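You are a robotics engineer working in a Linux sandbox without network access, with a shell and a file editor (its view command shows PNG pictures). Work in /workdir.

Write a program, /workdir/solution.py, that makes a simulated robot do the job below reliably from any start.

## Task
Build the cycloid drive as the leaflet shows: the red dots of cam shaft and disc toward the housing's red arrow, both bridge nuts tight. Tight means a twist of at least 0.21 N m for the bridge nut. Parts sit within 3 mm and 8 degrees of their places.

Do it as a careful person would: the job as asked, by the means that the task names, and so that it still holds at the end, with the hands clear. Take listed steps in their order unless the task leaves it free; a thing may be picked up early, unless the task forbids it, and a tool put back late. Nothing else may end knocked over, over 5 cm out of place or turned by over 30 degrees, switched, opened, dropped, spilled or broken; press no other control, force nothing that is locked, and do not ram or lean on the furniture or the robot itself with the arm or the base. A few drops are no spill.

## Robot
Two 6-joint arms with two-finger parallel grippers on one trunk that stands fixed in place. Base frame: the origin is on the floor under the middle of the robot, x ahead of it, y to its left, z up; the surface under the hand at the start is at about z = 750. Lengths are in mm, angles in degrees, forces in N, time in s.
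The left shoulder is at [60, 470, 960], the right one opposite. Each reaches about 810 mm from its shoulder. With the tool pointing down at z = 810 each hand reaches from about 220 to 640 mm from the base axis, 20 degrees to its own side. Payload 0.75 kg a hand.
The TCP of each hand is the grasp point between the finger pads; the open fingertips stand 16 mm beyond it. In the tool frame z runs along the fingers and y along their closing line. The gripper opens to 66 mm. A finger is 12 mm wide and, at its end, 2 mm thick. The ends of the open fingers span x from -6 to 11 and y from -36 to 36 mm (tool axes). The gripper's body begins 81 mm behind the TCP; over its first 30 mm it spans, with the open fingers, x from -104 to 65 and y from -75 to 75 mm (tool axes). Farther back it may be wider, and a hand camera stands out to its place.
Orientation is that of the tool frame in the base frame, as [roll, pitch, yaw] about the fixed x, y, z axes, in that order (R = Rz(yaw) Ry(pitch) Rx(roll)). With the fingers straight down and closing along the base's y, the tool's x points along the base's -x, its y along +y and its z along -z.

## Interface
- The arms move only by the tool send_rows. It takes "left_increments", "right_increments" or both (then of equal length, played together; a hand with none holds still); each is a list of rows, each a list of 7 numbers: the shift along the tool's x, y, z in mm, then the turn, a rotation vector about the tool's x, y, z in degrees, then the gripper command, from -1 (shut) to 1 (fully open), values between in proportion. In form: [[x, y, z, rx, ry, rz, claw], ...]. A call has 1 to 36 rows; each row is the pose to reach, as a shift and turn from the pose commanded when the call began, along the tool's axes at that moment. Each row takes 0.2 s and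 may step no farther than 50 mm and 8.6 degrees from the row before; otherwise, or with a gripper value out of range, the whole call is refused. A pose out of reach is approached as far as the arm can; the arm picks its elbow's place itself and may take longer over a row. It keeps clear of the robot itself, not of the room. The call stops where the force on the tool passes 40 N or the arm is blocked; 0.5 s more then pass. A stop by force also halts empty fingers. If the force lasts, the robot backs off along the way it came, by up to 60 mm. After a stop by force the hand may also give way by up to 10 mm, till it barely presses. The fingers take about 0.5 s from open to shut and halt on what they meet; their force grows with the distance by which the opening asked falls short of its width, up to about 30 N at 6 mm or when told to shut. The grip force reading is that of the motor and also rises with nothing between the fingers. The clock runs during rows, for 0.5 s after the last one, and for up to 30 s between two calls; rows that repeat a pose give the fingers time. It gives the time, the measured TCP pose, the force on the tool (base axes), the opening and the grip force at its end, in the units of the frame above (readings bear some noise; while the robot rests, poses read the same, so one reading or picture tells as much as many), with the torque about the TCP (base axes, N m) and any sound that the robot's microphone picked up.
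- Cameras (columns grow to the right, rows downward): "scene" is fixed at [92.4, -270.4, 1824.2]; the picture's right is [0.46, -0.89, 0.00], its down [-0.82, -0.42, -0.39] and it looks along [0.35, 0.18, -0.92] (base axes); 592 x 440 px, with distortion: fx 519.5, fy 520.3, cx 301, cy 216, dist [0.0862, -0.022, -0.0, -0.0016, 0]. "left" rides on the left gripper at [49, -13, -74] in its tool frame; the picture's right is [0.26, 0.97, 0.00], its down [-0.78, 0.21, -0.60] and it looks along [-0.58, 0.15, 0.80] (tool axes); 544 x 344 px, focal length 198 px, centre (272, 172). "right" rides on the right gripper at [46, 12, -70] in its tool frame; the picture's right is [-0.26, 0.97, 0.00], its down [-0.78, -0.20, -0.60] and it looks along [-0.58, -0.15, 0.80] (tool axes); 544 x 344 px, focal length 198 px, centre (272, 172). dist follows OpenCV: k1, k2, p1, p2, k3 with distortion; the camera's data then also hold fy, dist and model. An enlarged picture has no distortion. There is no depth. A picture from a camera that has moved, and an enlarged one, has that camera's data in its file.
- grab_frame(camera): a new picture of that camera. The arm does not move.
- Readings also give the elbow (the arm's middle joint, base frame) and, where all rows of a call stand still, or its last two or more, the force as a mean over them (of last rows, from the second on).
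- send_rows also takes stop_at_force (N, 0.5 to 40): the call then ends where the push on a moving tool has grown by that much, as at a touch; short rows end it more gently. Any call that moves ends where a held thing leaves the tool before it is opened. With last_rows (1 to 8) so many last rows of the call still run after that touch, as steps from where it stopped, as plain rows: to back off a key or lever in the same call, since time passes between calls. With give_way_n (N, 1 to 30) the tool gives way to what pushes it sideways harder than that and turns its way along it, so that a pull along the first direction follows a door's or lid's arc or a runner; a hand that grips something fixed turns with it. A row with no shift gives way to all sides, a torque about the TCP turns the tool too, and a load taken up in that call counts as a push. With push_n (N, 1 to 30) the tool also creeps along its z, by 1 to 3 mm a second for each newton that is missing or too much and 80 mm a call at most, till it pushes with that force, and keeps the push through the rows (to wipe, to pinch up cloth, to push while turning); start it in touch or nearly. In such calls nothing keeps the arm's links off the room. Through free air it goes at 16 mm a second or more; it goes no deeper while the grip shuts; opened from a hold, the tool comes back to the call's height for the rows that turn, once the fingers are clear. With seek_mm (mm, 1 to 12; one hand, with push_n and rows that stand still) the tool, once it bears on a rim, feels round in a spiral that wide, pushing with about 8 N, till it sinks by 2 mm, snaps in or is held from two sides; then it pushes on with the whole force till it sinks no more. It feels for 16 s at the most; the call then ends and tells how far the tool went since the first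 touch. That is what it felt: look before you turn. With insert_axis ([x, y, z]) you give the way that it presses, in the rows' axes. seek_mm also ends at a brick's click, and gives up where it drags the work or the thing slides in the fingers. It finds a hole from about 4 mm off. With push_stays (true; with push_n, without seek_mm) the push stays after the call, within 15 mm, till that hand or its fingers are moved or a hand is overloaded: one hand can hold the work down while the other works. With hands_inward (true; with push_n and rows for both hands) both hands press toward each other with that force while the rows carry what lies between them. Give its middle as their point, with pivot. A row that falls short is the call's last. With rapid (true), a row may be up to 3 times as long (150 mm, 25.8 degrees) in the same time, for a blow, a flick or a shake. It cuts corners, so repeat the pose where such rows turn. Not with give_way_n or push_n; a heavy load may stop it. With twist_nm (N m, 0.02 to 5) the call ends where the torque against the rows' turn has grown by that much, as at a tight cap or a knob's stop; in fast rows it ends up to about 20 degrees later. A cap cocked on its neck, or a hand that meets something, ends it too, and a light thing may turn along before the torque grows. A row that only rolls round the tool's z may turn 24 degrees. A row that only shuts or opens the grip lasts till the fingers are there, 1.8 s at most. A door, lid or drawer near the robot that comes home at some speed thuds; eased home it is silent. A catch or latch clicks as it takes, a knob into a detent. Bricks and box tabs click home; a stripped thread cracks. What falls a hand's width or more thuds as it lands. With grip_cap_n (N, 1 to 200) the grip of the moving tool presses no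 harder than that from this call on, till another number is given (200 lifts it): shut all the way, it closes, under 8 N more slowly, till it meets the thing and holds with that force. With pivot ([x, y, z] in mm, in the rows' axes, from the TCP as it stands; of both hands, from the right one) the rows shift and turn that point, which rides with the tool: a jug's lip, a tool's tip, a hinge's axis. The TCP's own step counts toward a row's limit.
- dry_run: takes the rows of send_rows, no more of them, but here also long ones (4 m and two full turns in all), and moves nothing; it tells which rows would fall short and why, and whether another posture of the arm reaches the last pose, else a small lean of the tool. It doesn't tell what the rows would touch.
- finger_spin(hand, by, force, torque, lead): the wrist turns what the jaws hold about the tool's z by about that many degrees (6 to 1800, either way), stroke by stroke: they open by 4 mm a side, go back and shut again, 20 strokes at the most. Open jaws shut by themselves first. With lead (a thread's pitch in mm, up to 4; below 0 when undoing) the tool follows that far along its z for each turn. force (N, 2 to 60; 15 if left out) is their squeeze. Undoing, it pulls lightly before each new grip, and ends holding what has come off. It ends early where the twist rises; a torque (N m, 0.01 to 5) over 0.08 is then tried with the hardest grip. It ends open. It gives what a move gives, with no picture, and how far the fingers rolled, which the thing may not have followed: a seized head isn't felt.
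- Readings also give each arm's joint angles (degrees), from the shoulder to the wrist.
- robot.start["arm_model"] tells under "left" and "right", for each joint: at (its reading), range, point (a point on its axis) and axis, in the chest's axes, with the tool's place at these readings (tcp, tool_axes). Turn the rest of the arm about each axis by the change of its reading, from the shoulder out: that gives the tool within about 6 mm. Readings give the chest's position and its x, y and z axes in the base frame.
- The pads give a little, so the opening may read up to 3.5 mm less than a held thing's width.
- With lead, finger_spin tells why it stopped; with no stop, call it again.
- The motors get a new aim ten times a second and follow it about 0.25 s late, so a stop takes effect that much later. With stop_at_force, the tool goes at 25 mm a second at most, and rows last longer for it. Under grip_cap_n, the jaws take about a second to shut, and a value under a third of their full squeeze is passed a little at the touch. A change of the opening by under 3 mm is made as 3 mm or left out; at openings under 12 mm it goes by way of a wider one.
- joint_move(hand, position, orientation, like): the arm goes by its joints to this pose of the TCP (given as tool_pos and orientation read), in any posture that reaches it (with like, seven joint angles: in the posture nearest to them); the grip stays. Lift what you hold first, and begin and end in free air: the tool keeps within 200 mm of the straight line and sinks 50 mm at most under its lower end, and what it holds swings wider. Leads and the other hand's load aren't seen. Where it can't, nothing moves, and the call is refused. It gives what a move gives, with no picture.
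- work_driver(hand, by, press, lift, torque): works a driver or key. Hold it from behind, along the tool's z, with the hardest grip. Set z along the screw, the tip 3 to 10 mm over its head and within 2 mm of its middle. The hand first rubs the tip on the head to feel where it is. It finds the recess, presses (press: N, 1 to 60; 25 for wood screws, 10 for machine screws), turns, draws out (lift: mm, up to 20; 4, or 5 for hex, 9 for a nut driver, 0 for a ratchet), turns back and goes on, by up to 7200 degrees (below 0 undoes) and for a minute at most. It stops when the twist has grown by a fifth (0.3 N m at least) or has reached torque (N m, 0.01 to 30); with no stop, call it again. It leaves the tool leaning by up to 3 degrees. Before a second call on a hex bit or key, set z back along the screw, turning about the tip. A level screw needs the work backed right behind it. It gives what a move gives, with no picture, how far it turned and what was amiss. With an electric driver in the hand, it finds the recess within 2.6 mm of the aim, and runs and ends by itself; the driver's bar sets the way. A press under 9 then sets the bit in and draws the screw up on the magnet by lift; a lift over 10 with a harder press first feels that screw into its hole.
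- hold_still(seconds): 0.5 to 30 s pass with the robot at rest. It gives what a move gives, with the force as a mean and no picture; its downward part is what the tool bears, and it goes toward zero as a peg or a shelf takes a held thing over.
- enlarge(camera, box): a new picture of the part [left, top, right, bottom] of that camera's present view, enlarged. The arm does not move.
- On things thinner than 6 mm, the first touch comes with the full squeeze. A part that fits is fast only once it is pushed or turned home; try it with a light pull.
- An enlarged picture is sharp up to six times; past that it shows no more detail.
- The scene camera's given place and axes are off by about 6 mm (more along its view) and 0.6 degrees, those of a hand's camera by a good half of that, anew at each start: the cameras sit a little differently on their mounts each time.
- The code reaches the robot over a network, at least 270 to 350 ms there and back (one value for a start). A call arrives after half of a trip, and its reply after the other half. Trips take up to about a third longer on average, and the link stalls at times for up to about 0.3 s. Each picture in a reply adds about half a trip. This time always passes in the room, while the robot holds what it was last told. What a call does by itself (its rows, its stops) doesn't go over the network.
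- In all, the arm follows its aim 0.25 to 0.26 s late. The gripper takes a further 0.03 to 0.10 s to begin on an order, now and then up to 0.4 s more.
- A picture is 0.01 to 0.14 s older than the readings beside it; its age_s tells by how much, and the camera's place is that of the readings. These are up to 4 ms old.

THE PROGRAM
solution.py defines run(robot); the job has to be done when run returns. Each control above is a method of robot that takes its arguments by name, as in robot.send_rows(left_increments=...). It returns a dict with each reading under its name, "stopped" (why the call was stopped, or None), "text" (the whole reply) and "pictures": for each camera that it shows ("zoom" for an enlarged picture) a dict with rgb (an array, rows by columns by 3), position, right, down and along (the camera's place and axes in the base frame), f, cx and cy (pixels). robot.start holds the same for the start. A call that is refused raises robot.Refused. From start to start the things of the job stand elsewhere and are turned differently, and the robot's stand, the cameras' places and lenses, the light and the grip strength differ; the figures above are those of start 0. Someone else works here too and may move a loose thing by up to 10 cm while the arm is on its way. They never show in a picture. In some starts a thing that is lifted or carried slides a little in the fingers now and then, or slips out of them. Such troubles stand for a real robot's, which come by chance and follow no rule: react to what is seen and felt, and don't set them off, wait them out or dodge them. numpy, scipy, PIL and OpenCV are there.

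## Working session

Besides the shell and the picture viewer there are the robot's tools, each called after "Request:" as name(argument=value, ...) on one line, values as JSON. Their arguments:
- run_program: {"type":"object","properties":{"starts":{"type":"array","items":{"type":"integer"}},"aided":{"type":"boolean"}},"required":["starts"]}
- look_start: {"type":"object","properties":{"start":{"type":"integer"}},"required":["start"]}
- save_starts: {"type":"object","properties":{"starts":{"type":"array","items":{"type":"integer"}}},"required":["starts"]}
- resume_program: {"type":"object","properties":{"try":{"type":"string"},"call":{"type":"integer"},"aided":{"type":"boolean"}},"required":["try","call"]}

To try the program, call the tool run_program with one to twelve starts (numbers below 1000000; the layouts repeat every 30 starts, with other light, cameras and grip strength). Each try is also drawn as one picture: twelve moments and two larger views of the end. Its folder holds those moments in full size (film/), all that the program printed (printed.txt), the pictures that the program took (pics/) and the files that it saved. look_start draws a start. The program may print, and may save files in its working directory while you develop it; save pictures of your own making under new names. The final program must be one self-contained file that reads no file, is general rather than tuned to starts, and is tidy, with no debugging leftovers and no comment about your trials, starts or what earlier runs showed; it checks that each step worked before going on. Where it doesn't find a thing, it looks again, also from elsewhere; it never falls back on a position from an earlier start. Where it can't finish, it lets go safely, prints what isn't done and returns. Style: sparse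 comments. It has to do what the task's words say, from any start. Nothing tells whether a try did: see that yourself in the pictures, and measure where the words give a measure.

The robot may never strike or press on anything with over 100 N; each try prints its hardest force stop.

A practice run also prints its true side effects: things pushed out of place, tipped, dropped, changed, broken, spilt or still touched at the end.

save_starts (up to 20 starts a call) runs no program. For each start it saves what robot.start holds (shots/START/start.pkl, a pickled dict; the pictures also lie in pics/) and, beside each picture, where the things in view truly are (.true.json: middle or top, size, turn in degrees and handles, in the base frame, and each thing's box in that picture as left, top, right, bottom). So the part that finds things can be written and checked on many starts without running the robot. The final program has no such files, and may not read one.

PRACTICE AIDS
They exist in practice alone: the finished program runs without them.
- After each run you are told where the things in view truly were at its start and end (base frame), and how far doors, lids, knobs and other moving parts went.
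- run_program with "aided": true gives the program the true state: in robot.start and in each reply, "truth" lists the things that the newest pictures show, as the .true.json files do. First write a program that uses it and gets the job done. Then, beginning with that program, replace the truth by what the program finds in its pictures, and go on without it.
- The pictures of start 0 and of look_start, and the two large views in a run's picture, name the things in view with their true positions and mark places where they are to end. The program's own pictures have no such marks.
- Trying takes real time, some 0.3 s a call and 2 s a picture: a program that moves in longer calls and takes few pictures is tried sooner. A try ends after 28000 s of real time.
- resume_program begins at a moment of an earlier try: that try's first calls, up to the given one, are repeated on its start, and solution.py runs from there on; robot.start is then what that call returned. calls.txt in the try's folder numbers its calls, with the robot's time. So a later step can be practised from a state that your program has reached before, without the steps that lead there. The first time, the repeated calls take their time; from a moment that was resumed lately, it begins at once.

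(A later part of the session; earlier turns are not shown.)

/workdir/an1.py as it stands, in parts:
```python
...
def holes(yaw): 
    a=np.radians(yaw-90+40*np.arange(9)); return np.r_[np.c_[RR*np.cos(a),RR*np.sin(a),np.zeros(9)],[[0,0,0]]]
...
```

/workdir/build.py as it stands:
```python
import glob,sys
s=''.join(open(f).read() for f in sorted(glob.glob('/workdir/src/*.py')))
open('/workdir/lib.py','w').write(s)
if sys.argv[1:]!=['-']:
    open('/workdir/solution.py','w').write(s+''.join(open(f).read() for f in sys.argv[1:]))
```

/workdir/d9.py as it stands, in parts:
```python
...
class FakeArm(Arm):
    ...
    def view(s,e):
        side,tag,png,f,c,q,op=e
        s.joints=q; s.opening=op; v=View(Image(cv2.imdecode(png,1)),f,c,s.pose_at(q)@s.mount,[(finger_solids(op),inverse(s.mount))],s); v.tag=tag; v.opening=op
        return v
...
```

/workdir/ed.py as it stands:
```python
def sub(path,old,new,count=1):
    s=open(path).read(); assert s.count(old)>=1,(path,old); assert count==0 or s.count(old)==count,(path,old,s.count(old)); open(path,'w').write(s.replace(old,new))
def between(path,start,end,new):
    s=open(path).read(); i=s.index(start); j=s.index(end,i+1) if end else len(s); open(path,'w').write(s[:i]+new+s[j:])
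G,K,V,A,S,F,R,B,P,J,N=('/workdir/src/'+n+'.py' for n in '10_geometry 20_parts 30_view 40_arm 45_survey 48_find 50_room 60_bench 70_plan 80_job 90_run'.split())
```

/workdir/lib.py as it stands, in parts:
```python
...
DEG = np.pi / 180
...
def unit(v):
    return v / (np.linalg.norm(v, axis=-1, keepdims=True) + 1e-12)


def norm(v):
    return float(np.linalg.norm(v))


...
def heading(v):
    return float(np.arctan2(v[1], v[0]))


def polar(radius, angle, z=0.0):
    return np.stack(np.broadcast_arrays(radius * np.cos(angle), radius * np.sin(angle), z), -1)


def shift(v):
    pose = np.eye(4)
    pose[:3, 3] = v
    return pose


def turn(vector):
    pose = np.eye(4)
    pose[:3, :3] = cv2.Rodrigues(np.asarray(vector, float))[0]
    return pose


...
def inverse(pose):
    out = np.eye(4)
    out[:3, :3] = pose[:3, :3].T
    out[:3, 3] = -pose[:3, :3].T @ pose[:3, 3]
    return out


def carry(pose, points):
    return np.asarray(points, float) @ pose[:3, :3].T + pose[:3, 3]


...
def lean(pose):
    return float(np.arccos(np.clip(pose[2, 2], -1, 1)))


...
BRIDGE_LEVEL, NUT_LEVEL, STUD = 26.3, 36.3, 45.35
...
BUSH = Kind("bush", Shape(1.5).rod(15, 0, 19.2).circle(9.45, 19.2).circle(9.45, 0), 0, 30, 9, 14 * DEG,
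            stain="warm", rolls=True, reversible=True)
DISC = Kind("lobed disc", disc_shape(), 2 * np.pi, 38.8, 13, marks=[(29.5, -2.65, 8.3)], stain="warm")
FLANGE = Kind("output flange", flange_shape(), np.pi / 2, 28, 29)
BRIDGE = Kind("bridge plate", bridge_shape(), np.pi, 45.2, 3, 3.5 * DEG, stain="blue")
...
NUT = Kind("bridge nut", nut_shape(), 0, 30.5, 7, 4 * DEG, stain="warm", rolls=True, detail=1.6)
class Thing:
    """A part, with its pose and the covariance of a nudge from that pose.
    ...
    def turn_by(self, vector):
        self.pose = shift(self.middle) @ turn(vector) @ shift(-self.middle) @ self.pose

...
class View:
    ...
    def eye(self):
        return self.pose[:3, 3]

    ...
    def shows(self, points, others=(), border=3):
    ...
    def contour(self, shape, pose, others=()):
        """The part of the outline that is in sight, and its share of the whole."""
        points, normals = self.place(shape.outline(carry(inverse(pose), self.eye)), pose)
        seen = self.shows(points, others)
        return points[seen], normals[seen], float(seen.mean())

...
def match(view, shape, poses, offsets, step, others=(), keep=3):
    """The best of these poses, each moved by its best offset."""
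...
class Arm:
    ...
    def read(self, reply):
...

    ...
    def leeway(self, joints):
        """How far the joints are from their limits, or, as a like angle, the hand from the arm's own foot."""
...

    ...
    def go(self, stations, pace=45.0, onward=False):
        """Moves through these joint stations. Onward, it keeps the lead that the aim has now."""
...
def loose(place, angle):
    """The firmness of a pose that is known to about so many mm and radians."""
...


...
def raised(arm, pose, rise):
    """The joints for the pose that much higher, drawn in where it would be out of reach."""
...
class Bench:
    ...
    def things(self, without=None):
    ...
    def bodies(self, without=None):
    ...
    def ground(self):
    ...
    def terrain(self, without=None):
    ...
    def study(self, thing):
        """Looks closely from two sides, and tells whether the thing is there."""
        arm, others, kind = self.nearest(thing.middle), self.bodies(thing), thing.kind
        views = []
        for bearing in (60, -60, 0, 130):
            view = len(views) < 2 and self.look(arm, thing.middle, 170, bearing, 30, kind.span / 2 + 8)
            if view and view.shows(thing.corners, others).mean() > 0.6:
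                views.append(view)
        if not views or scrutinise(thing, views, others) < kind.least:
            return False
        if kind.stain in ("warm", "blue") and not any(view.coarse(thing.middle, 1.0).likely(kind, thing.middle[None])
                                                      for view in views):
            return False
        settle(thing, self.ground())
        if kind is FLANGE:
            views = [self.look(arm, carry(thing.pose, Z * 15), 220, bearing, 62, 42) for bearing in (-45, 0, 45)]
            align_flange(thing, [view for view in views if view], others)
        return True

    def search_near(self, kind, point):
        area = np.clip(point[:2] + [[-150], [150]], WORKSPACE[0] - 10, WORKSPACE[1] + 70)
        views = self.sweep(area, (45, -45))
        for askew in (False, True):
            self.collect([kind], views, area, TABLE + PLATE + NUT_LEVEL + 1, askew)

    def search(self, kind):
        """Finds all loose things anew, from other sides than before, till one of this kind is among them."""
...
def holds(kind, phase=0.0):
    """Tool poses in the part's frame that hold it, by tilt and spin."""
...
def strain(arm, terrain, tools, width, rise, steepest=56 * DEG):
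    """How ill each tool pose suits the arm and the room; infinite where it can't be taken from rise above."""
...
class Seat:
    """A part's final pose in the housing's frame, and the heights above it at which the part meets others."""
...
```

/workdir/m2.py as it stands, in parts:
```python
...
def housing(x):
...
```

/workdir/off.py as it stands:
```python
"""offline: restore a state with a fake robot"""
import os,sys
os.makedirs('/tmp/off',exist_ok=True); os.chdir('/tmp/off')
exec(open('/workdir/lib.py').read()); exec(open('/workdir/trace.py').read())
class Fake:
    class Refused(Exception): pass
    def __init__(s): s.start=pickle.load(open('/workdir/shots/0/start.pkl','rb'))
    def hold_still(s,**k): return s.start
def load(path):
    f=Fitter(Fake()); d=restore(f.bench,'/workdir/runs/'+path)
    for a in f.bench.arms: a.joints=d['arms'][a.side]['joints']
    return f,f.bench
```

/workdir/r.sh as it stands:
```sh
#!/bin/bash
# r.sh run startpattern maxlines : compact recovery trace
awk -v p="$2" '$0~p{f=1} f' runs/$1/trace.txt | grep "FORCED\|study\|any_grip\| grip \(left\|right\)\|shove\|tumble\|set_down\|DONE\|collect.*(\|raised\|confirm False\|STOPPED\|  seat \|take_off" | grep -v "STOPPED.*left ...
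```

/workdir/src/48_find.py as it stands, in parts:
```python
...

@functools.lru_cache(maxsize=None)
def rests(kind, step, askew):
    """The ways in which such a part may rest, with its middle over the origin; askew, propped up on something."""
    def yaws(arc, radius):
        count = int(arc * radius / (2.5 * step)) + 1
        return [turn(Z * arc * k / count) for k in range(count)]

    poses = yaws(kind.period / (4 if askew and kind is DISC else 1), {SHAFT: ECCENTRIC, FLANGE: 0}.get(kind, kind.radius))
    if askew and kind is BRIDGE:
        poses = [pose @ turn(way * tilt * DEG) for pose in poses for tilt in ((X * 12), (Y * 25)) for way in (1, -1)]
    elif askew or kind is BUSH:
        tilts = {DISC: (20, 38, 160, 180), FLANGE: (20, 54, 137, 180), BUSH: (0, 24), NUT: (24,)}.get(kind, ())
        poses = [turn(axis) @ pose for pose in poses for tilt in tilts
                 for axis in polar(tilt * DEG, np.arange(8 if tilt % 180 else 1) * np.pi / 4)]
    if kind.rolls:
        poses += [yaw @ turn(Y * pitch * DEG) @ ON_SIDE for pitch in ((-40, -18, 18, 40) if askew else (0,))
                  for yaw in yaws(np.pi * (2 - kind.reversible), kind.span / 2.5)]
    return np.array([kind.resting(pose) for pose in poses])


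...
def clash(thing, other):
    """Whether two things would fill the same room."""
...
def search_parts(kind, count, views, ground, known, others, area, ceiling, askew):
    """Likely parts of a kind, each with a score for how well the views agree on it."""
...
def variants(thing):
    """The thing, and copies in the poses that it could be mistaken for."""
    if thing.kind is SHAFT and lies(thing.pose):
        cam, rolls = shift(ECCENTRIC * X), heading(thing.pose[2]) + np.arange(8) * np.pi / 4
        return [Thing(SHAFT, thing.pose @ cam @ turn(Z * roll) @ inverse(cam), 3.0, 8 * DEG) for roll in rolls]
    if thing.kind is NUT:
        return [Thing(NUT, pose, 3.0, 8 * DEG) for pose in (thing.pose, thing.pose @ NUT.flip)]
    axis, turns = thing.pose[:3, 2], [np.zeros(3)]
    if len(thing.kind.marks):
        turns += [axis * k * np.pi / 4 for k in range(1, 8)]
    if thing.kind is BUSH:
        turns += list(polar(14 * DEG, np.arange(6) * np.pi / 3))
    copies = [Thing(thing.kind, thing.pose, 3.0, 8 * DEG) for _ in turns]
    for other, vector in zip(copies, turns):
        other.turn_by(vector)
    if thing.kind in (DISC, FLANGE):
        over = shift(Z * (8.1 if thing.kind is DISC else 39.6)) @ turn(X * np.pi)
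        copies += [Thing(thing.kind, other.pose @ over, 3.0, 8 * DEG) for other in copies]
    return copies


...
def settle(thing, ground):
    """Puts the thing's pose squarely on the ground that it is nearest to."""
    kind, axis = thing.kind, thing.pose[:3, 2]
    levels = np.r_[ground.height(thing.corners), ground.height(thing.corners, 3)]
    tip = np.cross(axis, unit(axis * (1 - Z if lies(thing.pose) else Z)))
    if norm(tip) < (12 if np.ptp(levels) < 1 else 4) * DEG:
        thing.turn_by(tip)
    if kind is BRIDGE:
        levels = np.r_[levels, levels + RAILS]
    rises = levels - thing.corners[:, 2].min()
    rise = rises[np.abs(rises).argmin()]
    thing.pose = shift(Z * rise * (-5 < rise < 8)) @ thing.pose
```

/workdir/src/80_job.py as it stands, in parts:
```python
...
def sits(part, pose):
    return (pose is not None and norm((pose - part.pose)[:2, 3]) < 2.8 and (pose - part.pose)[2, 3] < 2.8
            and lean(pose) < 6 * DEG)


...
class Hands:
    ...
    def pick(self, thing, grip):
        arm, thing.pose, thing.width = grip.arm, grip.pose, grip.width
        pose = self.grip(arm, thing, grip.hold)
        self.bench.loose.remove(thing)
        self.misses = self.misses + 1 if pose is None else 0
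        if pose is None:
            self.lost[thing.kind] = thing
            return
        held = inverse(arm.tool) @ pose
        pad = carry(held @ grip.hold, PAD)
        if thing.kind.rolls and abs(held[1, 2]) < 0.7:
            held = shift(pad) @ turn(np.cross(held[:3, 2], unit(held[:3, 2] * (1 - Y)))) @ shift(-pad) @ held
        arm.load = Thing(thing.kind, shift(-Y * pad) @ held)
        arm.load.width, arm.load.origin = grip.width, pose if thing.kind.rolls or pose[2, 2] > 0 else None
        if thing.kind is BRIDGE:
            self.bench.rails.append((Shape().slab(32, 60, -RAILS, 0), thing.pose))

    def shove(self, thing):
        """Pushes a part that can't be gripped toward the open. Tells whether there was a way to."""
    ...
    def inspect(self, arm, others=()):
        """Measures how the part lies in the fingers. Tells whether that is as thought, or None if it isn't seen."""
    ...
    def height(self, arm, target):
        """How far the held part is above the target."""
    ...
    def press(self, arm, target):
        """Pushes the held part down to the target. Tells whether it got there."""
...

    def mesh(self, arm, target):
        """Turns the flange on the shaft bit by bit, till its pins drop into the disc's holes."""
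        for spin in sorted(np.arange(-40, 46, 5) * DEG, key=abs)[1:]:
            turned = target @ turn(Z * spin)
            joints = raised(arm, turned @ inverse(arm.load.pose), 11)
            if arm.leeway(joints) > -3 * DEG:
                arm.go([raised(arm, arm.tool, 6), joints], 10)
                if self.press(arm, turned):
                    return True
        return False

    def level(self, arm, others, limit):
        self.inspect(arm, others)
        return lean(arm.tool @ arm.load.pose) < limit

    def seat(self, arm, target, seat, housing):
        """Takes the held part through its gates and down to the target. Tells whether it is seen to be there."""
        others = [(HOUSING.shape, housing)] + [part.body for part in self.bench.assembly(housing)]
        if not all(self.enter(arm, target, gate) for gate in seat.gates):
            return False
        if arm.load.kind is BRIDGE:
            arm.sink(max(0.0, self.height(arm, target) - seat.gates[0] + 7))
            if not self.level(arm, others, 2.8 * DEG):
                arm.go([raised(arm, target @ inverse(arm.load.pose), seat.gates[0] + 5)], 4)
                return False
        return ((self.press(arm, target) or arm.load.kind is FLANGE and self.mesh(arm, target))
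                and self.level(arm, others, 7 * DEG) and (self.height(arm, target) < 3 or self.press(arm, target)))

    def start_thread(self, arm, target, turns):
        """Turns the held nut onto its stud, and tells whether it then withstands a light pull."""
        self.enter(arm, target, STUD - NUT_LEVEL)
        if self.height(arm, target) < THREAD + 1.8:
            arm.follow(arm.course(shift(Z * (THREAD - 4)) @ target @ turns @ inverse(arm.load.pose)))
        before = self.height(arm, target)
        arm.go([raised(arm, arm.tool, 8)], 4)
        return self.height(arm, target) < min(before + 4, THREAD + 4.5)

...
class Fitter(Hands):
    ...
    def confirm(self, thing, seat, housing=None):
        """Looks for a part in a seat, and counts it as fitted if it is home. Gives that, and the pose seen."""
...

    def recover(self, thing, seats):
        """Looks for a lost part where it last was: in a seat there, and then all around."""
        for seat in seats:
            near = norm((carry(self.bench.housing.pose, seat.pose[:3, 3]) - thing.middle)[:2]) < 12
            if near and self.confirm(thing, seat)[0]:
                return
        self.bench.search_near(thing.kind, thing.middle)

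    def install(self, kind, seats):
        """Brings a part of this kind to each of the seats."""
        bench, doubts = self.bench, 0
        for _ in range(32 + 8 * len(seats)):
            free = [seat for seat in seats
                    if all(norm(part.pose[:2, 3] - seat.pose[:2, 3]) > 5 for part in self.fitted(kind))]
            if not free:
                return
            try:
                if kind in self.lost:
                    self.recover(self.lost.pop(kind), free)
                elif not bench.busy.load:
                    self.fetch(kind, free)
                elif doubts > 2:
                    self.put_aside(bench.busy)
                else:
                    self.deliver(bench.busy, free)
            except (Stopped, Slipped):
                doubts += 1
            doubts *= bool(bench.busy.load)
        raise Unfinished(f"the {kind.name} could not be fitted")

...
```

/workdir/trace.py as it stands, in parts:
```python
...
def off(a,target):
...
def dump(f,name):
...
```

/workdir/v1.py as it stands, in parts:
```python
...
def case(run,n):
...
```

```bash
cd /workdir && cat > sl.py <<'E'
import glob,re,sys
for f in sorted(glob.glob('runs/0[34]*_start*/trace.txt')):
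    L=open(f).read().split('\n'); kind=''; t0=0
    for i,l in enumerate(L):
        m=re.search(r' grip (left|right) (.*?) \[',l)
        if m: kind=m.group(2); t0=float(l.split()[0])
        if 'STOPPED' in l and 'left the tool' in l and not any('FORCED' in x for x in L[i:i+6]):
            fn=[re.search(r'(\w+) raised',x).group(1) for x in L[i+1:i+5] if ' raised' in x]
            print(f[5:-10],kind,round(float(l.split()[0])-t0),fn,re.search(r'row \d+',l).group(0))
E
python3 sl.py | awk '{print}' | column -c 200; ls -d runs/0[34]*_start* | wc -l; ./r.sh 048_start111 "STATE disc" 200 130 | sed -n '22,60p' | grep -v "bush\|stand"
```

```text
87
 1919 #1007 FORCED DROP FL 20 35 [ 337. -207. 897.] 169 housing [296. -69. 750.]
 1982 #1049 study FL k164 n2 sc 0.86 [ 394.56 -248.92 778.38] lean 179.8
 1991 #1055 ['FL'] [(395, -249, 779, 180, 0.55)]
 2000 #1059 study FL k172 n2 sc 0.89 [ 394.62 -248.87 778.56] lean 179.8
 2009 #1065 any_grip 3.7 right width 47.2 at [ -7. -18. 8.] hand tilt 55
 2027 #1072 grip right FL [ 395. -249. 779.] lean 180 tilt 125 [-0.35 -0.41 -2.05 -0.2 0.75 0.06] op45.8
 2049 #1079 tumble [(array([ 350., -300., 793.]), 69)] hand tilt 52 op62.9
 2091 #1103 study FL k181 n2 sc 0.22 [ 353.28 -291.13 786.31] lean 20.5
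 2091 #1103 ['FL'] [(355, -289, 785, 134, 0.67)]
 2104 #1107 study FL k183 n2 sc 0.66 [ 353.65 -292.72 787.74] lean 53.4
 2112 #1113 any_grip 4.2 right width 28 at [ 0. 0. 30.] hand tilt 53
 2131 #1121 grip right FL [ 354. -293. 793.] lean 53 tilt 0 [-1.26 -0.74 -0.4 -0.27 2.77 0.27] op27.1
 2159 #1133 seat True [0.97 2.5 0.56 0.55 0.24]
 2173 #1146 confirm False
 2273 #1203 study FL k212 n2 sc 0.13 [ 302.5 -152.41 803.1 ] lean 42.2
 2284 #1207 study FL k214 n2 sc 0.14 [ 303.44 -153.02 803.1 ] lean 42.1
 2293 #1211 study FL k216 n2 sc 0.13 [ 400.28 -182.12 777.33] lean 41.8
 2304 #1215 study FL k218 n2 sc 0.15 [ 338.04 -149.27 803.1 ] lean 42.1
 2454 #1308 ['BR'] [(433, -327, 770, 0, 0.97)]
 2454 #1308 ['FL'] [(379, 37, 775, 140, 0.7)]
 2482 #1312 study FL k220 n2 sc 0.15 [380.45 36.63 777.46] lean 40.4
 2535 #1341 study FL k222 n2 sc 0.16 [530.47 -78.23 786.24] lean 54.3
 2542 #1345 study FL k224 n2 sc 0.14 [ 532.63 -104.95 786.38] lean 53.5
 2549 #1349 study FL k226 n2 sc 0.15 [525.81 -67.44 786.42] lean 53.0
 2557 #1353 study FL k228 n2 sc 0.18 [527.14 -61.58 786.31] lean 54.2
 2563 #1357 study FL k230 n2 sc 0.15 [521.96 -42.8 786.4 ] lean 52.8
 2728 #1460 ['BR'] [(433, -327, 770, 0, 0.9)]
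 2755 #1464 study FL k232 n2 sc 0.16 [437.33 205.63 785.76] lean 44.0
 2765 #1468 study FL k234 n2 sc 0.13 [443.53 183.71 786. ] lean 44.4
 2775 #1472 study FL k236 n2 sc 0.15 [442.8 216.74 786.02] lean 44.4
 2784 #1476 study FL k238 n2 sc 0.15 [441.84 242.06 786.2 ] lean 44.9
 2794 #1480 study FL k240 n2 sc 0.15 [438.85 235.54 786.21] lean 44.9
 3011 #1613 ['BR'] [(433, -327, 770, 0, 0.95)]bash: column: command not found
```

```bash
cd /workdir && python3 sl.py; awk '$1>=2131 && $1<=2174' runs/048_start111/trace.txt | grep -v "jog\|best_stop" | cut -c1-150
```

```text
035_start45 bridge nut 13 ['stroke', 'screw_down'] row 2
035_start45 bridge nut 12 ['stroke', 'screw_down'] row 1
035_start47 bridge nut 12 ['stroke', 'screw_down'] row 2
035_start47 bridge nut 14 ['stroke', 'screw_down'] row 2
035_start47 bridge nut 14 ['stroke', 'screw_down'] row 4
035_start47 bridge nut 16 ['stroke', 'screw_down'] row 2
035_start47 bridge nut 11 ['stroke', 'screw_down'] row 2
035_start49 ring pin 8 ['enter', 'seat', 'insert'] row 6
037_start34 bridge nut 3 ['set_down', 'inspect'] row 8
037_start35 cam shaft 3 ['insert', 'inspect'] row 7
037_start36 cam shaft 3 ['insert', 'inspect'] row 7
037_start37 bridge nut 56 ['set_down', 'inspect', 'set_down'] row 29
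037_start37 bridge nut 48 ['insert', 'inspect'] row 25
037_start57 cam shaft 4 ['set_down', 'inspect'] row 9
040_start23 cam shaft 7 ['set_down'] row 21
042_start61 output flange 3 ['insert'] row 7
042_start85 lobed disc 6 ['insert'] row 23
042_start86 bridge nut 5 ['insert'] row 15
042_start89 bridge nut 22 ['insert'] row 5
043_start85 lobed disc 12 ['descend', 'set_down'] row 5
047_start90 lobed disc 3 ['insert'] row 6
047_start96 bush 3 ['insert'] row 9
047_start96 bridge plate 4 ['insert'] row 13
047_start96 bridge plate 5 ['insert'] row 20
048_start106 ring pin 5 ['set_down'] row 6
048_start126 cam shaft 4 ['insert'] row 8
048_start127 output flange 4 ['tumble'] row 9
048_start136 cam shaft 3 ['insert'] row 7
048_start136 bridge plate 100 ['insert'] row 8
  2131 #1121   grip right output flange [ 354. -293.  793.] lean 53 tilt 0 [-1.26 -0.74 -0.4  -0.27  2.77  0.27] F[ 1. -0.  4.] op27.1
  2138 #1123   held output flange k192 sc 0.76 sh 0.86 d [ 0.86  1.53  4.87 -2.27 -4.85 -0.64]
  2138 #1123   inspect False [ 6.61  0.31 19.34] [ 0.08 -0.   -1.  ]
  2138 #1123   insert False F[1. 1. 2.] op27.1
  2144 #1125   held output flange k193 sc 0.75 sh 0.86 d [-0.02 -0.39  0.34  0.15  0.24  0.04]
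  2144 #1125   inspect True [ 6.47 -0.   19.67] [ 0.08  0.   -1.  ]
  2144 #1126   see sight_housing housing k194 sc 0.85 sh 0.40 d [0.26 0.16 0.09 0.   0.16 0.04]
  2148 #1128   line_up [1.35 2.06 7.29] bend 70
  2150 #1129   enter True 27.900000000000006 [-0.63 -0.38 24.33  0.94  0.13]
  2157 #1131   press True [1.03 3.46 1.5  0.65 0.45] F[-3. -3. 20.] op26.4
  2157 #1132   held output flange k195 sc 0.76 sh 0.87 d [ 1.74  0.29 -3.98 -0.42  0.19 -0.13]
  2157 #1132   inspect False [ 8.13  0.07 15.68] [ 0.07 -0.01 -1.  ]
  2157 #1132   level True 0.1
  2159 #1133   press True [0.97 2.5  0.56 0.55 0.24] F[ 0.  3. 25.] op26.4
  2159 #1133   seat True [0.97 2.5  0.56 0.55 0.24]
  2159 #1133   insert True F[ 0.  3. 25.] op26.4
  2163 #1136   see sight_housing housing k196 sc 0.82 sh 0.47 d [-0.35 -0.4   0.14  0.06  0.08  0.01]
  2163 #1137   see locate output flange k197 sc 0.77 sh 0.97 d [ 0.14  0.35  2.92  3.48 -3.01 -0.15]
  2166 #1139   see sight_housing housing k198 sc 0.81 sh 0.47 d [ 0.2   0.12 -0.04  0.01 -0.04 -0.04]
  2166 #1140   see locate output flange k199 sc 0.86 sh 1.00 d [ 0.17  0.44  2.88  3.83 -2.63  0.03]
  2170 #1142   see sight_housing housing k200 sc 0.81 sh 0.61 d [ 0.09  0.16 -0.28  0.08  0.09  0.04]
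  2170 #1143   see locate output flange k201 sc 0.79 sh 1.00 d [ 0.03  0.2   3.52  3.47 -3.12 -0.2 ]
  2173 #1145   see sight_housing housing k202 sc 0.87 sh 0.62 d [-0.    0.17 -0.26 -0.04  0.17 -0.08]
  2173 #1146   see locate output flange k203 sc 0.83 sh 1.00 d [ 0.    0.16  3.34  3.88 -2.5  -0.08]
  2173 #1146   locate (array([ 0.06, -0.15,  3.34]), 4.6) output flange yaw 0.2 {'shaft': 0, 'disc': 0, 'flange': -4}
  2173 #1146   confirm False
  2173 #1146 STATE f1146
```

```bash
cd /workdir && awk '$1>=2173 && $1<=2275' runs/048_start111/trace.txt | grep -v "jog\|best_stop\|see sight" | cut -c1-150; grep -h "confirm False" -B1 runs/0[34]*/trace.txt | grep " locate" | cut -c14-120 | grep -v "locate None" | head -30; python3 montage.py v/m.png 2 1 runs/048_start111/k199* runs/048_start111/k195*
```

```text
  2173 #1146   see locate output flange k203 sc 0.83 sh 1.00 d [ 0.    0.16  3.34  3.88 -2.5  -0.08]
  2173 #1146   locate (array([ 0.06, -0.15,  3.34]), 4.6) output flange yaw 0.2 {'shaft': 0, 'disc': 0, 'flange': -4}
  2173 #1146   confirm False
  2173 #1146 STATE f1146
  2191 #1156   see locate output flange k205 sc 0.76 sh 1.00 d [-0.06  0.59  3.14  4.56 -3.59  0.13]
  2197 #1159   see locate output flange k207 sc 0.84 sh 1.00 d [ 0.11  0.43  2.94  3.81 -2.55  0.05]
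  2201 #1162   see locate output flange k209 sc 0.79 sh 1.00 d [ 0.11  0.24  3.42  3.4  -3.15 -0.26]
  2204 #1165   see locate output flange k211 sc 0.83 sh 1.00 d [ 0.06  0.19  3.33  3.8  -2.55 -0.06]
  2204 #1165   locate (array([ 0.01, -0.19,  3.33]), 4.6) output flange yaw 0.2 {'shaft': 0, 'disc': 0, 'flange': -4}
  2204 #1165   confirm False
  2255 #1198   sweep 16 views
  2255 #1198 STATE v1198
  2255 #1198   collect cpu 224 ['output flange'] []
  2273 #1203   study output flange k212 n2 sc 0.13 [ 302.5  -152.41  803.1 ] lean 42.2 d [  0.35  26.58 -29.35 179.99  -1.08   1.18]
  locate (array([ 0.06, -0.15,  3.34]), 4.6) output flange yaw 0.2 {'shaft': 0, 'disc': 0, 'flange': -4}
  locate (array([ 0.01, -0.19,  3.33]), 4.6) output flange yaw 0.2 {'shaft': 0, 'disc': 0, 'flange': -4}
```

View /workdir/v/m.png

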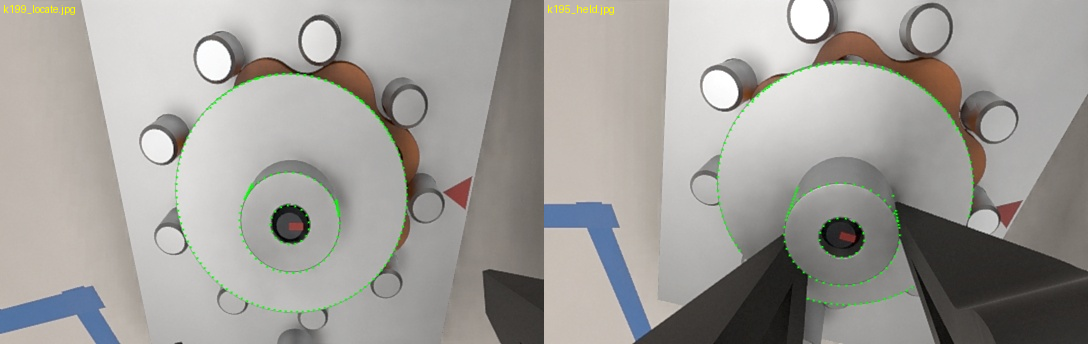

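```bash
cd /workdir && cat > sh2.py <<'E'
import glob,re,collections,numpy as np
D=collections.defaultdict(list); Lo=collections.defaultdict(list)
for f in sorted(glob.glob('runs/04[2-9]_start*/trace.txt')):
    kind=''
    for l in open(f):
        m=re.search(r' grip (left|right) (.*?) \[',l)
        if m: kind=m.group(2)
        m=re.search(r'  seat True \[(.*?)\]',l)
        if m: D[kind].append([float(x) for x in m.group(1).split()])
        m=re.search(r'  locate \(array\(\[(.*?)\]\), (.*?)\) (.*?) yaw',l)
        if m: Lo[m.group(3)].append([float(x) for x in m.group(1).split(',')]+[float(m.group(2))])
for k,v in D.items():
    v=np.array(v); print(k,len(v),'z',np.percentile(v[:,2],[0,5,50,90,97,100]).round(1),'lean',np.percentile(v[:,3],[50,90,97,100]).round(1))
for k,v in Lo.items():
    v=np.array(v); print('locate',k,len(v),'z',np.percentile(v[:,2],[0,5,50,90,97,100]).round(1),'lean',np.percentile(v[:,3],[50,90,97,100]).round(1))
E
python3 sh2.py; grep -h "  mesh " runs/0[34]*/trace.txt | cut -c1-120
```

```text
ring pin 326 z [-6.3 -0.8 -0.   0.5  1.   2.1] lean [0.5 1.7 2.8 6.5]
cam shaft 36 z [-1.4 -1.4 -0.6  0.   0.1  0.4] lean [0.6 1.3 1.5 3.2]
bush 35 z [-1.4 -1.3 -0.7 -0.1 -0.1 -0. ] lean [0.7 1.8 2.2 2.8]
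lobed disc 35 z [-0.6 -0.6 -0.2  0.4  1.1  1.4] lean [0.2 0.4 2.  3. ]
output flange 30 z [-0.7 -0.5 -0.1  0.2  0.5  0.6] lean [0.3 0.5 1.2 2.4]
bridge plate 25 z [0.1 0.3 0.7 0.9 1.  1.4] lean [0.4 0.5 0.6 0.6]
locate ring pin 324 z [-0.9 -0.4  0.1  0.6  0.9  1.6] lean [0.3 0.6 1.8 3.2]
locate cam shaft 198 z [-3.7 -2.8 -1.2  0.1  1.   2.6] lean [0.7 1.2 1.5 1.8]
locate bush 35 z [-1.1 -1.  -0.6 -0.3 -0.   0.1] lean [0.9 1.6 1.8 2.4]
locate lobed disc 35 z [-1.1 -1.  -0.6 -0.4 -0.2 -0.2] lean [0.2 0.4 0.5 0.6]
locate output flange 31 z [-0.6 -0.6 -0.3  0.   3.3  3.3] lean [0.4 0.8 4.6 4.6]
locate bridge plate 25 z [-0.3  0.1  1.1  1.6  1.8  1.9] lean [0.9 1.1 1.2 1.2]
locate bridge nut 100 z [-0.8  0.1  0.8  1.3  1.6  1.9] lean [1.1 1.8 2.1 2.6]
```

```bash
cd /workdir && python3 - <<'E'
exec(open('ed.py').read())
sub(J,'''    return (pose is not None and norm((pose - part.pose)[:2, 3]) < 2.8 and (pose - part.pose)[2, 3] < 2.8
            and lean(pose) < 6 * DEG)
''','''    return (pose is not None and norm((pose - part.pose)[:2, 3]) < 2.8 and (pose - part.pose)[2, 3] < 2.8
            and lean(pose) < (6 if part.kind.radius < 20 else 3.2) * DEG)
''')
between(J,'    def mesh(self','    def seat(self','''    def level(self, arm, others, limit):
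        self.inspect(arm, others)
        return lean(arm.tool @ arm.load.pose) < limit

    def push_home(self, arm, target, others):
        """Tells whether the held part, pressed down, is seen at the target, and hasn't just slid in the fingers."""
        for _ in range(2):
            if not (self.press(arm, target) and self.level(arm, others, 7 * DEG)):
                return False
            if self.height(arm, target) < 2.5:
                return True
        return False

    def mesh(self, arm, target, others):
        """Turns the flange on the shaft bit by bit, till its pins drop into the disc's holes."""
        for spin in sorted(np.arange(-44, 45, 4) * DEG, key=abs)[1:]:
            turned = target @ turn(Z * spin)
            joints = raised(arm, turned @ inverse(arm.load.pose), 11)
            if arm.leeway(joints) > -3 * DEG:
                arm.go([raised(arm, arm.tool, 8), joints], 10)
                if self.push_home(arm, turned, others):
                    return True
        return False

''')
sub(J,'''        return ((self.press(arm, target) or arm.load.kind is FLANGE and self.mesh(arm, target))
                and self.level(arm, others, 7 * DEG) and (self.height(arm, target) < 3 or self.press(arm, target)))
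''','''        return self.push_home(arm, target, others) or arm.load.kind is FLANGE and self.mesh(arm, target, others)
''')
between(J,'    def recover(self','    def install(self','''    def recover(self, thing, seats):
        """Looks for a lost part where it last was: in a seat there, and then all around."""
        bench, fitted, pose = self.bench, False, None
        for seat in seats:
            if norm((carry(bench.housing.pose, seat.pose[:3, 3]) - thing.middle)[:2]) < 12:
                fitted, pose = self.confirm(thing, seat)
        if not fitted:
            count = len(bench.loose)
            bench.search_near(thing.kind, thing.middle)
            if pose is not None and len(bench.loose) == count:
                bench.loose.append(Thing(thing.kind, bench.housing.pose @ pose))

''')
sub(B,'''            if view and view.shows(thing.corners, others).mean() > 0.6:
''','''            if view and view.contour(*thing.body, others)[2] > 0.6:
''')
E
sed -i 's/^wrapm(Hands,.mesh.,lambda r,s,a,t:/wrapm(Hands,"mesh",lambda r,s,a,t,o:/' trace.py; python3 build.py - ; cat > v4.py <<'E'
exec(open('/workdir/v1.py').read())
import glob,re
def cases(kname):
    out=[]
    for p in sorted(glob.glob('/workdir/runs/04[3-9]_start*/views_*.pkl')):
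        run,n=p.split('/')[-2],int(re.search(r'_(\d+)\.pkl',p).group(1))
        if pickle.load(open(p,'rb'))['kind']!=kname: continue
        L=[l for l in open(f'/workdir/runs/{run}/trace.txt') if re.match(r'\s*\d+ #',l) and int(l.split()[1][1:])>=n]
        tr=None
        for l in L:
            if 'FORCED' in l or re.search(' grip (left|right) '+kname+'.*op(2[5-9]|[34])',l) or 'shove' in l: break
            m=re.search(r'study '+kname+r' k\d+ n\d sc (\S+) \[(.*?)\] lean (\S+)',l)
            if m and float(m.group(1))>0.59: tr=np.r_[[float(x) for x in m.group(2).split()],float(m.group(3))]; break
        out.append((run,n,tr))
    return out
if __name__=='__main__':
    C={k:cases(k) for k in ('output flange','bridge plate','lobed disc')}; pickle.dump(C,open('/workdir/cases.pkl','wb'))
    for k,v in C.items(): print(k,len(v),[(r,n) for r,n,t in v if t is None])
E
python3 v4.py
```

```text
output flange 48 [('048_start111', 1198), ('048_start111', 1337), ('048_start126', 1010), ('048_start127', 1005)]
bridge plate 22 []
lobed disc 25 []
```

```bash
cd /workdir && cat > v5.py <<'E'
import sys; ARGS=sys.argv[1:]
exec(open('/workdir/v1.py').read())
from multiprocessing import Pool
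cv2.setNumThreads(1)
C=pickle.load(open('/workdir/cases.pkl','rb'))
C['output flange']=[(r,n,np.array([438,-431,789,54.]) if (r,n)==('048_start126',1010) else t) for r,n,t in C['output flange']]
def one(c):
    run,n,tr=c
    b,kind,views,area,ceil=case(run,n); inside=(tr[:2]>area[0]).all() and (tr[:2]<area[1]).all()
    s=f'{run[-3:]} {n:4d} {tr.round()} '
    if not inside: return s+'outside',None
    t0=time.process_time(); g=b.ground(); res=[]
    for askew in (False,True):
        fs=sorted(search_parts(kind,1,views,g,b.things(),b.bodies(),area,ceil,askew),key=lambda t:-t.score)
        for t in fs: settle(t,g)
        fs=[t for t in fs if t.score>=.36 and not any(clash(t,o) for o in b.things())]
        good=[i for i,t in enumerate(fs) if norm(t.middle-tr[:3])<14 and min(abs(lean(t.pose)/DEG-tr[3]),abs(180-lean(t.pose)/DEG-tr[3]))<14]
        bad=[round(float(t.score),2) for i,t in enumerate(fs) if i not in good]
        s+=f"| {(good[0],round(float(fs[good[0]].score),2),round(lean(fs[good[0]].pose)/DEG)) if good else '-'} bad {len(bad)} {bad[:1]} "
        res.append(bool(good) and good[0]<4)
    return s+f'{time.process_time()-t0:.0f}s',any(res)
with Pool(2) as p: R=p.map(one,[c for c in C[ARGS[0]] if c[2] is not None],1)
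for s,ok in R:
    if len(ARGS)>1 or not ok: print(s)
print(sum(ok is True for _,ok in R),'of',sum(ok is not None for _,ok in R))
E
time python3 v5.py "output flange" all
```

```text
106 1003 [ 330. -354.  790.   54.] | - bad 0 [] | (0, 0.79, 55) bad 1 [0.36] 3s
106  836 [ 437. -191.  773.  171.] | (0, 0.52, 9) bad 0 [] | (0, 0.77, 170) bad 5 [0.37] 3s
106  898 [ 341. -403.  790.   54.] | - bad 0 [] | (0, 0.57, 131) bad 3 [0.4] 3s
106  948 [ 457. -250.  771.  180.] | (0, 0.57, 0) bad 0 [] | (0, 0.83, 180) bad 2 [0.41] 2s
107  625 [ 350. -295.  783.  137.] outside
107  806 [ 331. -331.  789.   54.] | - bad 0 [] | (0, 0.68, 55) bad 0 [] 3s
107  849 [ 381. -260.  770.  180.] | (0, 0.52, 0) bad 0 [] | (0, 0.78, 180) bad 4 [0.41] 3s
107  909 [ 342. -381.  788.  126.] | - bad 0 [] | (0, 0.39, 136) bad 2 [0.38] 3s
109 1039 [ 371. -285.  788.   54.] | - bad 0 [] | (0, 0.6, 130) bad 3 [0.41] 3s
109  886 [ 409. -206.  778.  180.] outside
109  942 [ 340. -324.  788.   54.] | - bad 0 [] | (0, 0.68, 54) bad 3 [0.41] 3s
109  993 [ 424. -109.  774.  138.] | - bad 0 [] | (0, 0.81, 138) bad 3 [0.41] 4s
111 1045 [ 395. -249.  778.  180.] | (0, 0.55, 0) bad 0 [] | (0, 0.79, 180) bad 4 [0.55] 4s
111 1099 [ 354. -293.  788.   53.] | - bad 1 [0.44] | (0, 0.67, 134) bad 1 [0.38] 3s
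111  823 [ 399. -252.  778.  180.] outside
111  975 [ 352. -346.  788.   54.] | - bad 0 [] | (0, 0.54, 131) bad 4 [0.4] 2s
117  707 [ 424. -184.  775.   10.] | (0, 0.74, 9) bad 0 [] | (0, 0.7, 171) bad 7 [0.58] 3s
117  752 [ 523. -134.  769.  179.] outside
117  945 [ 279. -240.  781.   55.] | - bad 0 [] | (0, 0.73, 125) bad 0 [] 3s
118 1056 [ 305. -307.  787.   54.] outside
118 1414 [ 488. -251.  773.  136.] outside
118 1582 [ 298. -302.  788.   54.] | - bad 0 [] | (0, 0.69, 54) bad 5 [0.4] 3s
118  842 [ 471. -126.  769.  179.] | - bad 0 [] | (0, 0.78, 180) bad 2 [0.5] 3s
118  894 [ 305. -307.  787.   54.] | - bad 2 [0.44] | (1, 0.5, 135) bad 9 [0.51] 3s
120 1043 [580. -71. 770. 180.] | (0, 0.58, 0) bad 0 [] | (0, 0.86, 180) bad 10 [0.57] 3s
120 1106 [376. 205. 789.  54.] | - bad 0 [] | (0, 0.74, 55) bad 6 [0.5] 3s
120  662 [ 466. -264.  771.  180.] | (0, 0.64, 0) bad 0 [] | (0, 0.89, 180) bad 4 [0.43] 3s
120  711 [ 384. -443.  789.   54.] | - bad 1 [0.44] | (0, 0.66, 131) bad 0 [] 3s
120  760 [ 590. -206.  771.  180.] outside
120  907 [ 587. -172.  770.  180.] | (0, 0.58, 0) bad 0 [] | (0, 0.88, 180) bad 5 [0.41] 3s
120  950 [ 583. -139.  770.  180.] | (0, 0.58, 0) bad 0 [] | (0, 0.87, 180) bad 3 [0.59] 3s
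120  991 [ 581. -105.  770.  180.] | (0, 0.56, 0) bad 0 [] | (0, 0.81, 180) bad 9 [0.52] 2s
123  581 [595.  39. 768. 180.] | (0, 0.57, 0) bad 0 [] | (0, 0.82, 180) bad 3 [0.52] 3s
123  641 [421. 314. 788.  54.] | - bad 0 [] | (0, 0.68, 126) bad 4 [0.38] 2s
126 1010 [ 438. -431.  789.   54.] | - bad 0 [] | - bad 7 [0.45] 3s
126  821 [ 553. -249.  775.  138.] outside
126  958 [ 553. -248.  775.  138.] | - bad 0 [] | (0, 0.6, 138) bad 3 [0.4] 3s
127  621 [ 280. -332.  771.  180.] | (0, 0.58, 0) bad 0 [] | (0, 0.86, 180) bad 0 [] 3s
127  671 [ 284. -322.  775.  138.] | - bad 0 [] | (0, 0.53, 139) bad 1 [0.36] 3s
127  943 [ 384. -426.  789.   54.] | - bad 1 [0.36] | (0, 0.56, 130) bad 3 [0.41] 3s
134  656 [ 501. -218.  775.  137.] | - bad 0 [] | (0, 0.8, 138) bad 5 [0.5] 3s
134  703 [ 327. -335.  789.   54.] | - bad 0 [] | (2, 0.46, 135) bad 4 [0.51] 3s
136  777 [ 441. -231.  771.    0.] | (0, 0.81, 0) bad 0 [] | (0, 0.81, 180) bad 6 [0.64] 3s
136  824 [ 474. -234.  770.  179.] | (0, 0.59, 0) bad 0 [] | (0, 0.87, 180) bad 1 [0.37] 3s
136  884 [ 345. -408.  789.   54.] | - bad 0 [] | (3, 0.52, 131) bad 3 [0.58] 3s
36 of 37
real	0m55.378s
user	1m48.373s
sys	0m0.494s
```

```bash
cd /workdir && python3 - <<'E'
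exec(open('ed.py').read())
sub(F,'''@functools.lru_cache(maxsize=None)
def rests(''','''def on_two_pins(pose):
    """A leaning flange's pose, spun so that two of its pins are equally low."""
    return pose @ turn(Z * (heading(pose[2]) + 22.5 * DEG))


def tipped(thing):
    return thing.kind is FLANGE and 47 * DEG < lean(thing.pose) < 60 * DEG


@functools.lru_cache(maxsize=None)
def rests(''')
sub(F,'''    elif askew or kind is BUSH:
        tilts = {DISC: (20, 38, 160, 180), FLANGE: (20, 54, 137, 180), BUSH: (0, 24), NUT: (24,)}.get(kind, ())
''','''    elif askew and kind is FLANGE:
        poses = [on_two_pins(turn(axis)) for tilt, count in ((20, 8), (36, 12), (54, 24), (137, 24), (160, 8), (180, 1))
                 for axis in polar(tilt * DEG, np.arange(count) * 2 * np.pi / count)]
    elif askew or kind is BUSH:
        tilts = {DISC: (20, 38, 160, 180), BUSH: (0, 24), NUT: (24,)}.get(kind, ())
''')
sub(F,'''    kind, axis = thing.kind, thing.pose[:3, 2]
    levels =''','''    kind, axis = thing.kind, thing.pose[:3, 2]
    if tipped(thing):
        thing.pose = on_two_pins(thing.pose)
    levels =''')
sub(B,'''        if kind is FLANGE:
''','''        if kind is FLANGE and not tipped(thing):
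''')
E
python3 build.py - && time python3 v5.py "output flange" all | grep -v "outside\| 180.\]\|179.\]"
```

```text
106 1003 [ 330. -354.  790.   54.] | - bad 0 [] | (0, 0.63, 131) bad 0 [] 4s
106  836 [ 437. -191.  773.  171.] | (0, 0.52, 9) bad 0 [] | (0, 0.76, 171) bad 4 [0.38] 4s
106  898 [ 341. -403.  790.   54.] | - bad 0 [] | (0, 0.76, 55) bad 2 [0.39] 5s
107  806 [ 331. -331.  789.   54.] | - bad 0 [] | (0, 0.68, 55) bad 0 [] 5s
107  909 [ 342. -381.  788.  126.] | - bad 0 [] | (0, 0.72, 55) bad 2 [0.39] 5s
109 1039 [ 371. -285.  788.   54.] | - bad 0 [] | (0, 0.59, 131) bad 2 [0.39] 5s
109  942 [ 340. -324.  788.   54.] | - bad 0 [] | (0, 0.73, 54) bad 4 [0.41] 4s
109  993 [ 424. -109.  774.  138.] | - bad 0 [] | (0, 0.7, 145) bad 2 [0.4] 6s
111 1099 [ 354. -293.  788.   53.] | - bad 1 [0.44] | (0, 0.83, 55) bad 4 [0.39] 4s
111  975 [ 352. -346.  788.   54.] | - bad 0 [] | (0, 0.8, 54) bad 3 [0.39] 4s
117  707 [ 424. -184.  775.   10.] | (0, 0.74, 9) bad 0 [] | (0, 0.7, 171) bad 5 [0.46] 5s
117  945 [ 279. -240.  781.   55.] | - bad 0 [] | (0, 0.63, 135) bad 0 [] 6s
118 1582 [ 298. -302.  788.   54.] | - bad 0 [] | (0, 0.72, 54) bad 4 [0.41] 5s
118  894 [ 305. -307.  787.   54.] | - bad 2 [0.44] | (0, 0.71, 54) bad 5 [0.47] 5s
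120 1106 [376. 205. 789.  54.] | - bad 0 [] | (0, 0.74, 55) bad 6 [0.48] 5s
120  711 [ 384. -443.  789.   54.] | - bad 1 [0.44] | (0, 0.8, 55) bad 0 [] 5s
123  641 [421. 314. 788.  54.] | - bad 0 [] | (0, 0.7, 126) bad 3 [0.39] 4s
126 1010 [ 438. -431.  789.   54.] | - bad 0 [] | (0, 0.65, 55) bad 1 [0.39] 5s
126  958 [ 553. -248.  775.  138.] | - bad 0 [] | (0, 0.66, 138) bad 2 [0.51] 4s
127  671 [ 284. -322.  775.  138.] | - bad 0 [] | (0, 0.75, 138) bad 2 [0.47] 4s
127  943 [ 384. -426.  789.   54.] | - bad 1 [0.36] | (0, 0.75, 55) bad 2 [0.39] 5s
134  656 [ 501. -218.  775.  137.] | - bad 0 [] | (0, 0.85, 138) bad 6 [0.5] 4s
134  703 [ 327. -335.  789.   54.] | - bad 0 [] | (0, 0.83, 54) bad 4 [0.48] 4s
136  777 [ 441. -231.  771.    0.] | (0, 0.81, 0) bad 0 [] | (0, 0.81, 180) bad 7 [0.46] 5s
136  884 [ 345. -408.  789.   54.] | - bad 0 [] | (0, 0.69, 54) bad 2 [0.55] 5s
37 of 37
real	1m28.434s
user	2m54.153s
sys	0m0.547s
```

```bash
cd /workdir && time python3 v5.py "bridge plate" all; python3 v5.py "lobed disc"
```

```text
106 1083 [ 461. -145.  769.   38.] | - bad 1 [0.62] | (0, 0.66, 34) bad 1 [0.44] 1s
106 1130 [ 465. -159.  755.    2.] | (0, 0.93, 0) bad 0 [] | - bad 14 [0.5] 2s
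106 1163 [ 481. -182.  757.    2.] | (0, 0.79, 0) bad 0 [] | (0, 0.86, 0) bad 4 [0.53] 2s
107 1005 [ 256. -116.  754.    1.] | (0, 0.93, 0) bad 0 [] | (0, 0.68, 13) bad 6 [0.56] 2s
107 1061 [ 263. -102.  754.    1.] | (0, 0.76, 0) bad 1 [0.37] | (0, 0.7, 0) bad 2 [0.44] 2s
107 1105 [ 266. -106.  754.    1.] | (0, 0.81, 0) bad 1 [0.36] | (0, 0.67, 0) bad 7 [0.54] 2s
107 1141 [ 251. -133.  754.    1.] | (0, 0.82, 0) bad 5 [0.48] | - bad 13 [0.57] 2s
109 1134 [ 456. -122.  759.    4.] | (0, 0.93, 0) bad 1 [0.37] | (0, 0.93, 0) bad 6 [0.44] 2s
109 1180 [ 459. -120.  759.    4.] | (0, 0.94, 0) bad 1 [0.38] | - bad 4 [0.69] 2s
109 1224 [ 459. -123.  759.    4.] | (0, 0.93, 0) bad 2 [0.4] | (0, 0.92, 0) bad 4 [0.48] 2s
118 1667 [ 350. -134.  782.   20.] | - bad 1 [0.42] | - bad 4 [0.53] 2s
118 1993 [298. -91. 803.  20.] | (2, 0.49, 17) bad 2 [0.5] | (0, 0.83, 22) bad 6 [0.56] 3s
120 1209 [ 330. -202.  756.    0.] | (0, 0.78, 0) bad 0 [] | (2, 0.51, 0) bad 9 [0.58] 2s
120 1263 [ 330. -205.  757.    1.] | (0, 0.86, 0) bad 0 [] | - bad 1 [0.62] 2s
120 1303 [ 322. -155.  755.    0.] | (0, 0.96, 0) bad 0 [] | - bad 2 [0.6] 1s
120 1338 [ 292. -170.  755.    1.] | (0, 0.85, 0) bad 3 [0.47] | (0, 0.53, 0) bad 8 [0.53] 2s
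136 1001 [ 465. -188.  758.    1.] | (0, 0.8, 0) bad 0 [] | (0, 0.65, 0) bad 0 [] 2s
136 1036 [ 463. -181.  755.    1.] | (0, 0.95, 0) bad 0 [] | (0, 0.66, 0) bad 3 [0.41] 2s
136 1137 [ 430. -200.  755.    0.] | (0, 0.94, 0) bad 2 [0.36] | - bad 9 [0.52] 2s
136 1164 [ 449. -224.  755.    0.] | (0, 0.93, 0) bad 1 [0.4] | (0, 0.61, 0) bad 2 [0.54] 1s
136 1207 [ 455. -208.  755.    0.] | (0, 0.91, 0) bad 1 [0.36] | - bad 5 [0.69] 2s
136  972 [ 469. -157.  755.    0.] | (0, 0.94, 0) bad 0 [] | - bad 7 [0.65] 2s
21 of 22
25 of 25
real	0m21.977s
user	0m42.644s
sys	0m0.346s
```

```bash
cd /workdir && python3 - <<'E'
exec(open('ed.py').read())
sub(F,'''        poses = [pose @ turn(way * tilt * DEG) for pose in poses for tilt in ((X * 12), (Y * 25)) for way in (1, -1)]
''','''        poses = [pose @ turn(way * tilt * DEG) for pose in poses for tilt in (X * 11, X * 22, X * 35, Y * 25)
                 for way in (1, -1)]
''')
sub(F,'''    axis, turns = thing.pose[:3, 2], [np.zeros(3)]
''','''    if thing.kind is BRIDGE:
        return [Thing(BRIDGE, thing.pose @ shift(Y * slide), 3.0, 8 * DEG) for slide in range(-48, 49, 12)]
    axis, turns = thing.pose[:3, 2], [np.zeros(3)]
''')
sub(B,'[[-150], [150]]','[[-180], [180]]')
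E
python3 build.py - ; python3 v5.py "bridge plate" all | grep "118\|106 1083\| of "; cat > g16.py <<'E'
exec(open('/workdir/off.py').read())
seats=[Seat(BRIDGE_LEVEL * Z, 0, (STUD - BRIDGE_LEVEL,))]
for p in ('048_start118/state_nogrip2002.pkl','047_start96/state_f681.pkl','048_start136/state_nogrip976.pkl','048_start136/state_nogrip1141.pkl'):
    f,b=load(p); t=[t for t in b.loose if t.kind is BRIDGE][0]
    if '96' in p:
        ax=t.pose[:3,2]; t.turn_by(unit(np.cross(Z,ax))*9*DEG); t.pose=shift(np.array([534.5,-210,764.2])-t.middle)@t.pose
    print(p,t.middle,'up in part',t.pose[2,:3],'housing',(inverse(b.housing.pose)@t.pose)[:3,3]); T=b.terrain(t); H=holds(BRIDGE)[:,::12]
    print([(d,round(float(min(strain(a,T,t.pose@shift(Y*d)@holds(BRIDGE)[:,[0,12]] @np.eye(4),45.2,20).min() for a in b.arms)),1),round(float(min(strain(a,T,t.pose@shift(Y*d)@holds(BRIDGE)[:,[6,18]],45.2,20).min() for a in b.arms)),1)) for d in range(-60,61,15)])
E
python3 g16.py
```

```text
106 1083 [ 461. -145.  769.   38.] | - bad 1 [0.62] | (0, 0.66, 34) bad 1 [0.44] 2s
109 1180 [ 459. -120.  759.    4.] | (0, 0.94, 0) bad 1 [0.38] | - bad 2 [0.69] 2s
118 1667 [ 350. -134.  782.   20.] | - bad 1 [0.42] | - bad 2 [0.6] 3s
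118 1993 [298. -91. 803.  20.] | (2, 0.49, 17) bad 2 [0.5] | (0, 0.83, 22) bad 5 [0.73] 4s
21 of 22
048_start118/state_nogrip2002.pkl [297.92 -90.55 801.6 ] up in part [0.29 0.18 0.94] housing [-10.63  36.36  46.9 ]
[(-60, 3.6, 3.9), (-45, inf, inf), (-30, 5.7, inf), (-15, inf, inf), (0, inf, inf), (15, inf, inf), (30, 4.2, inf), (45, 0.4, 0.7), (60, 0.4, 0.7)]
047_start96/state_f681.pkl [ 534.5 -210.   764.2] up in part [0.41 0.   0.91] housing [-83.19 102.7    9.65]
[(-60, 3.4, inf), (-45, 1.1, inf), (-30, 0.9, inf), (-15, 0.7, inf), (0, 0.6, inf), (15, 0.5, inf), (30, 0.5, inf), (45, 0.4, 4.0), (60, 0.4, 3.9)]
048_start136/state_nogrip976.pkl [ 469.28 -157.03  755.  ] up in part [0. 0. 1.] housing [95.67 -5.52  0.  ]
[(-60, 1.2, inf), (-45, 0.9, inf), (-30, 0.8, inf), (-15, 0.7, inf), (0, 0.5, inf), (15, 0.5, inf), (30, 0.4, inf), (45, 0.4, inf), (60, 0.4, inf)]
048_start136/state_nogrip1141.pkl [ 430.49 -199.7   755.  ] up in part [0. 0. 1.] housing [ 90.2  -63.22   0.  ]
[(-60, 0.5, inf), (-45, 0.5, inf), (-30, 0.4, inf), (-15, 0.4, inf), (0, 0.4, inf), (15, 0.4, inf), (30, 0.4, 3.4), (45, 0.4, 0.1), (60, 0.4, 0.1)]
```

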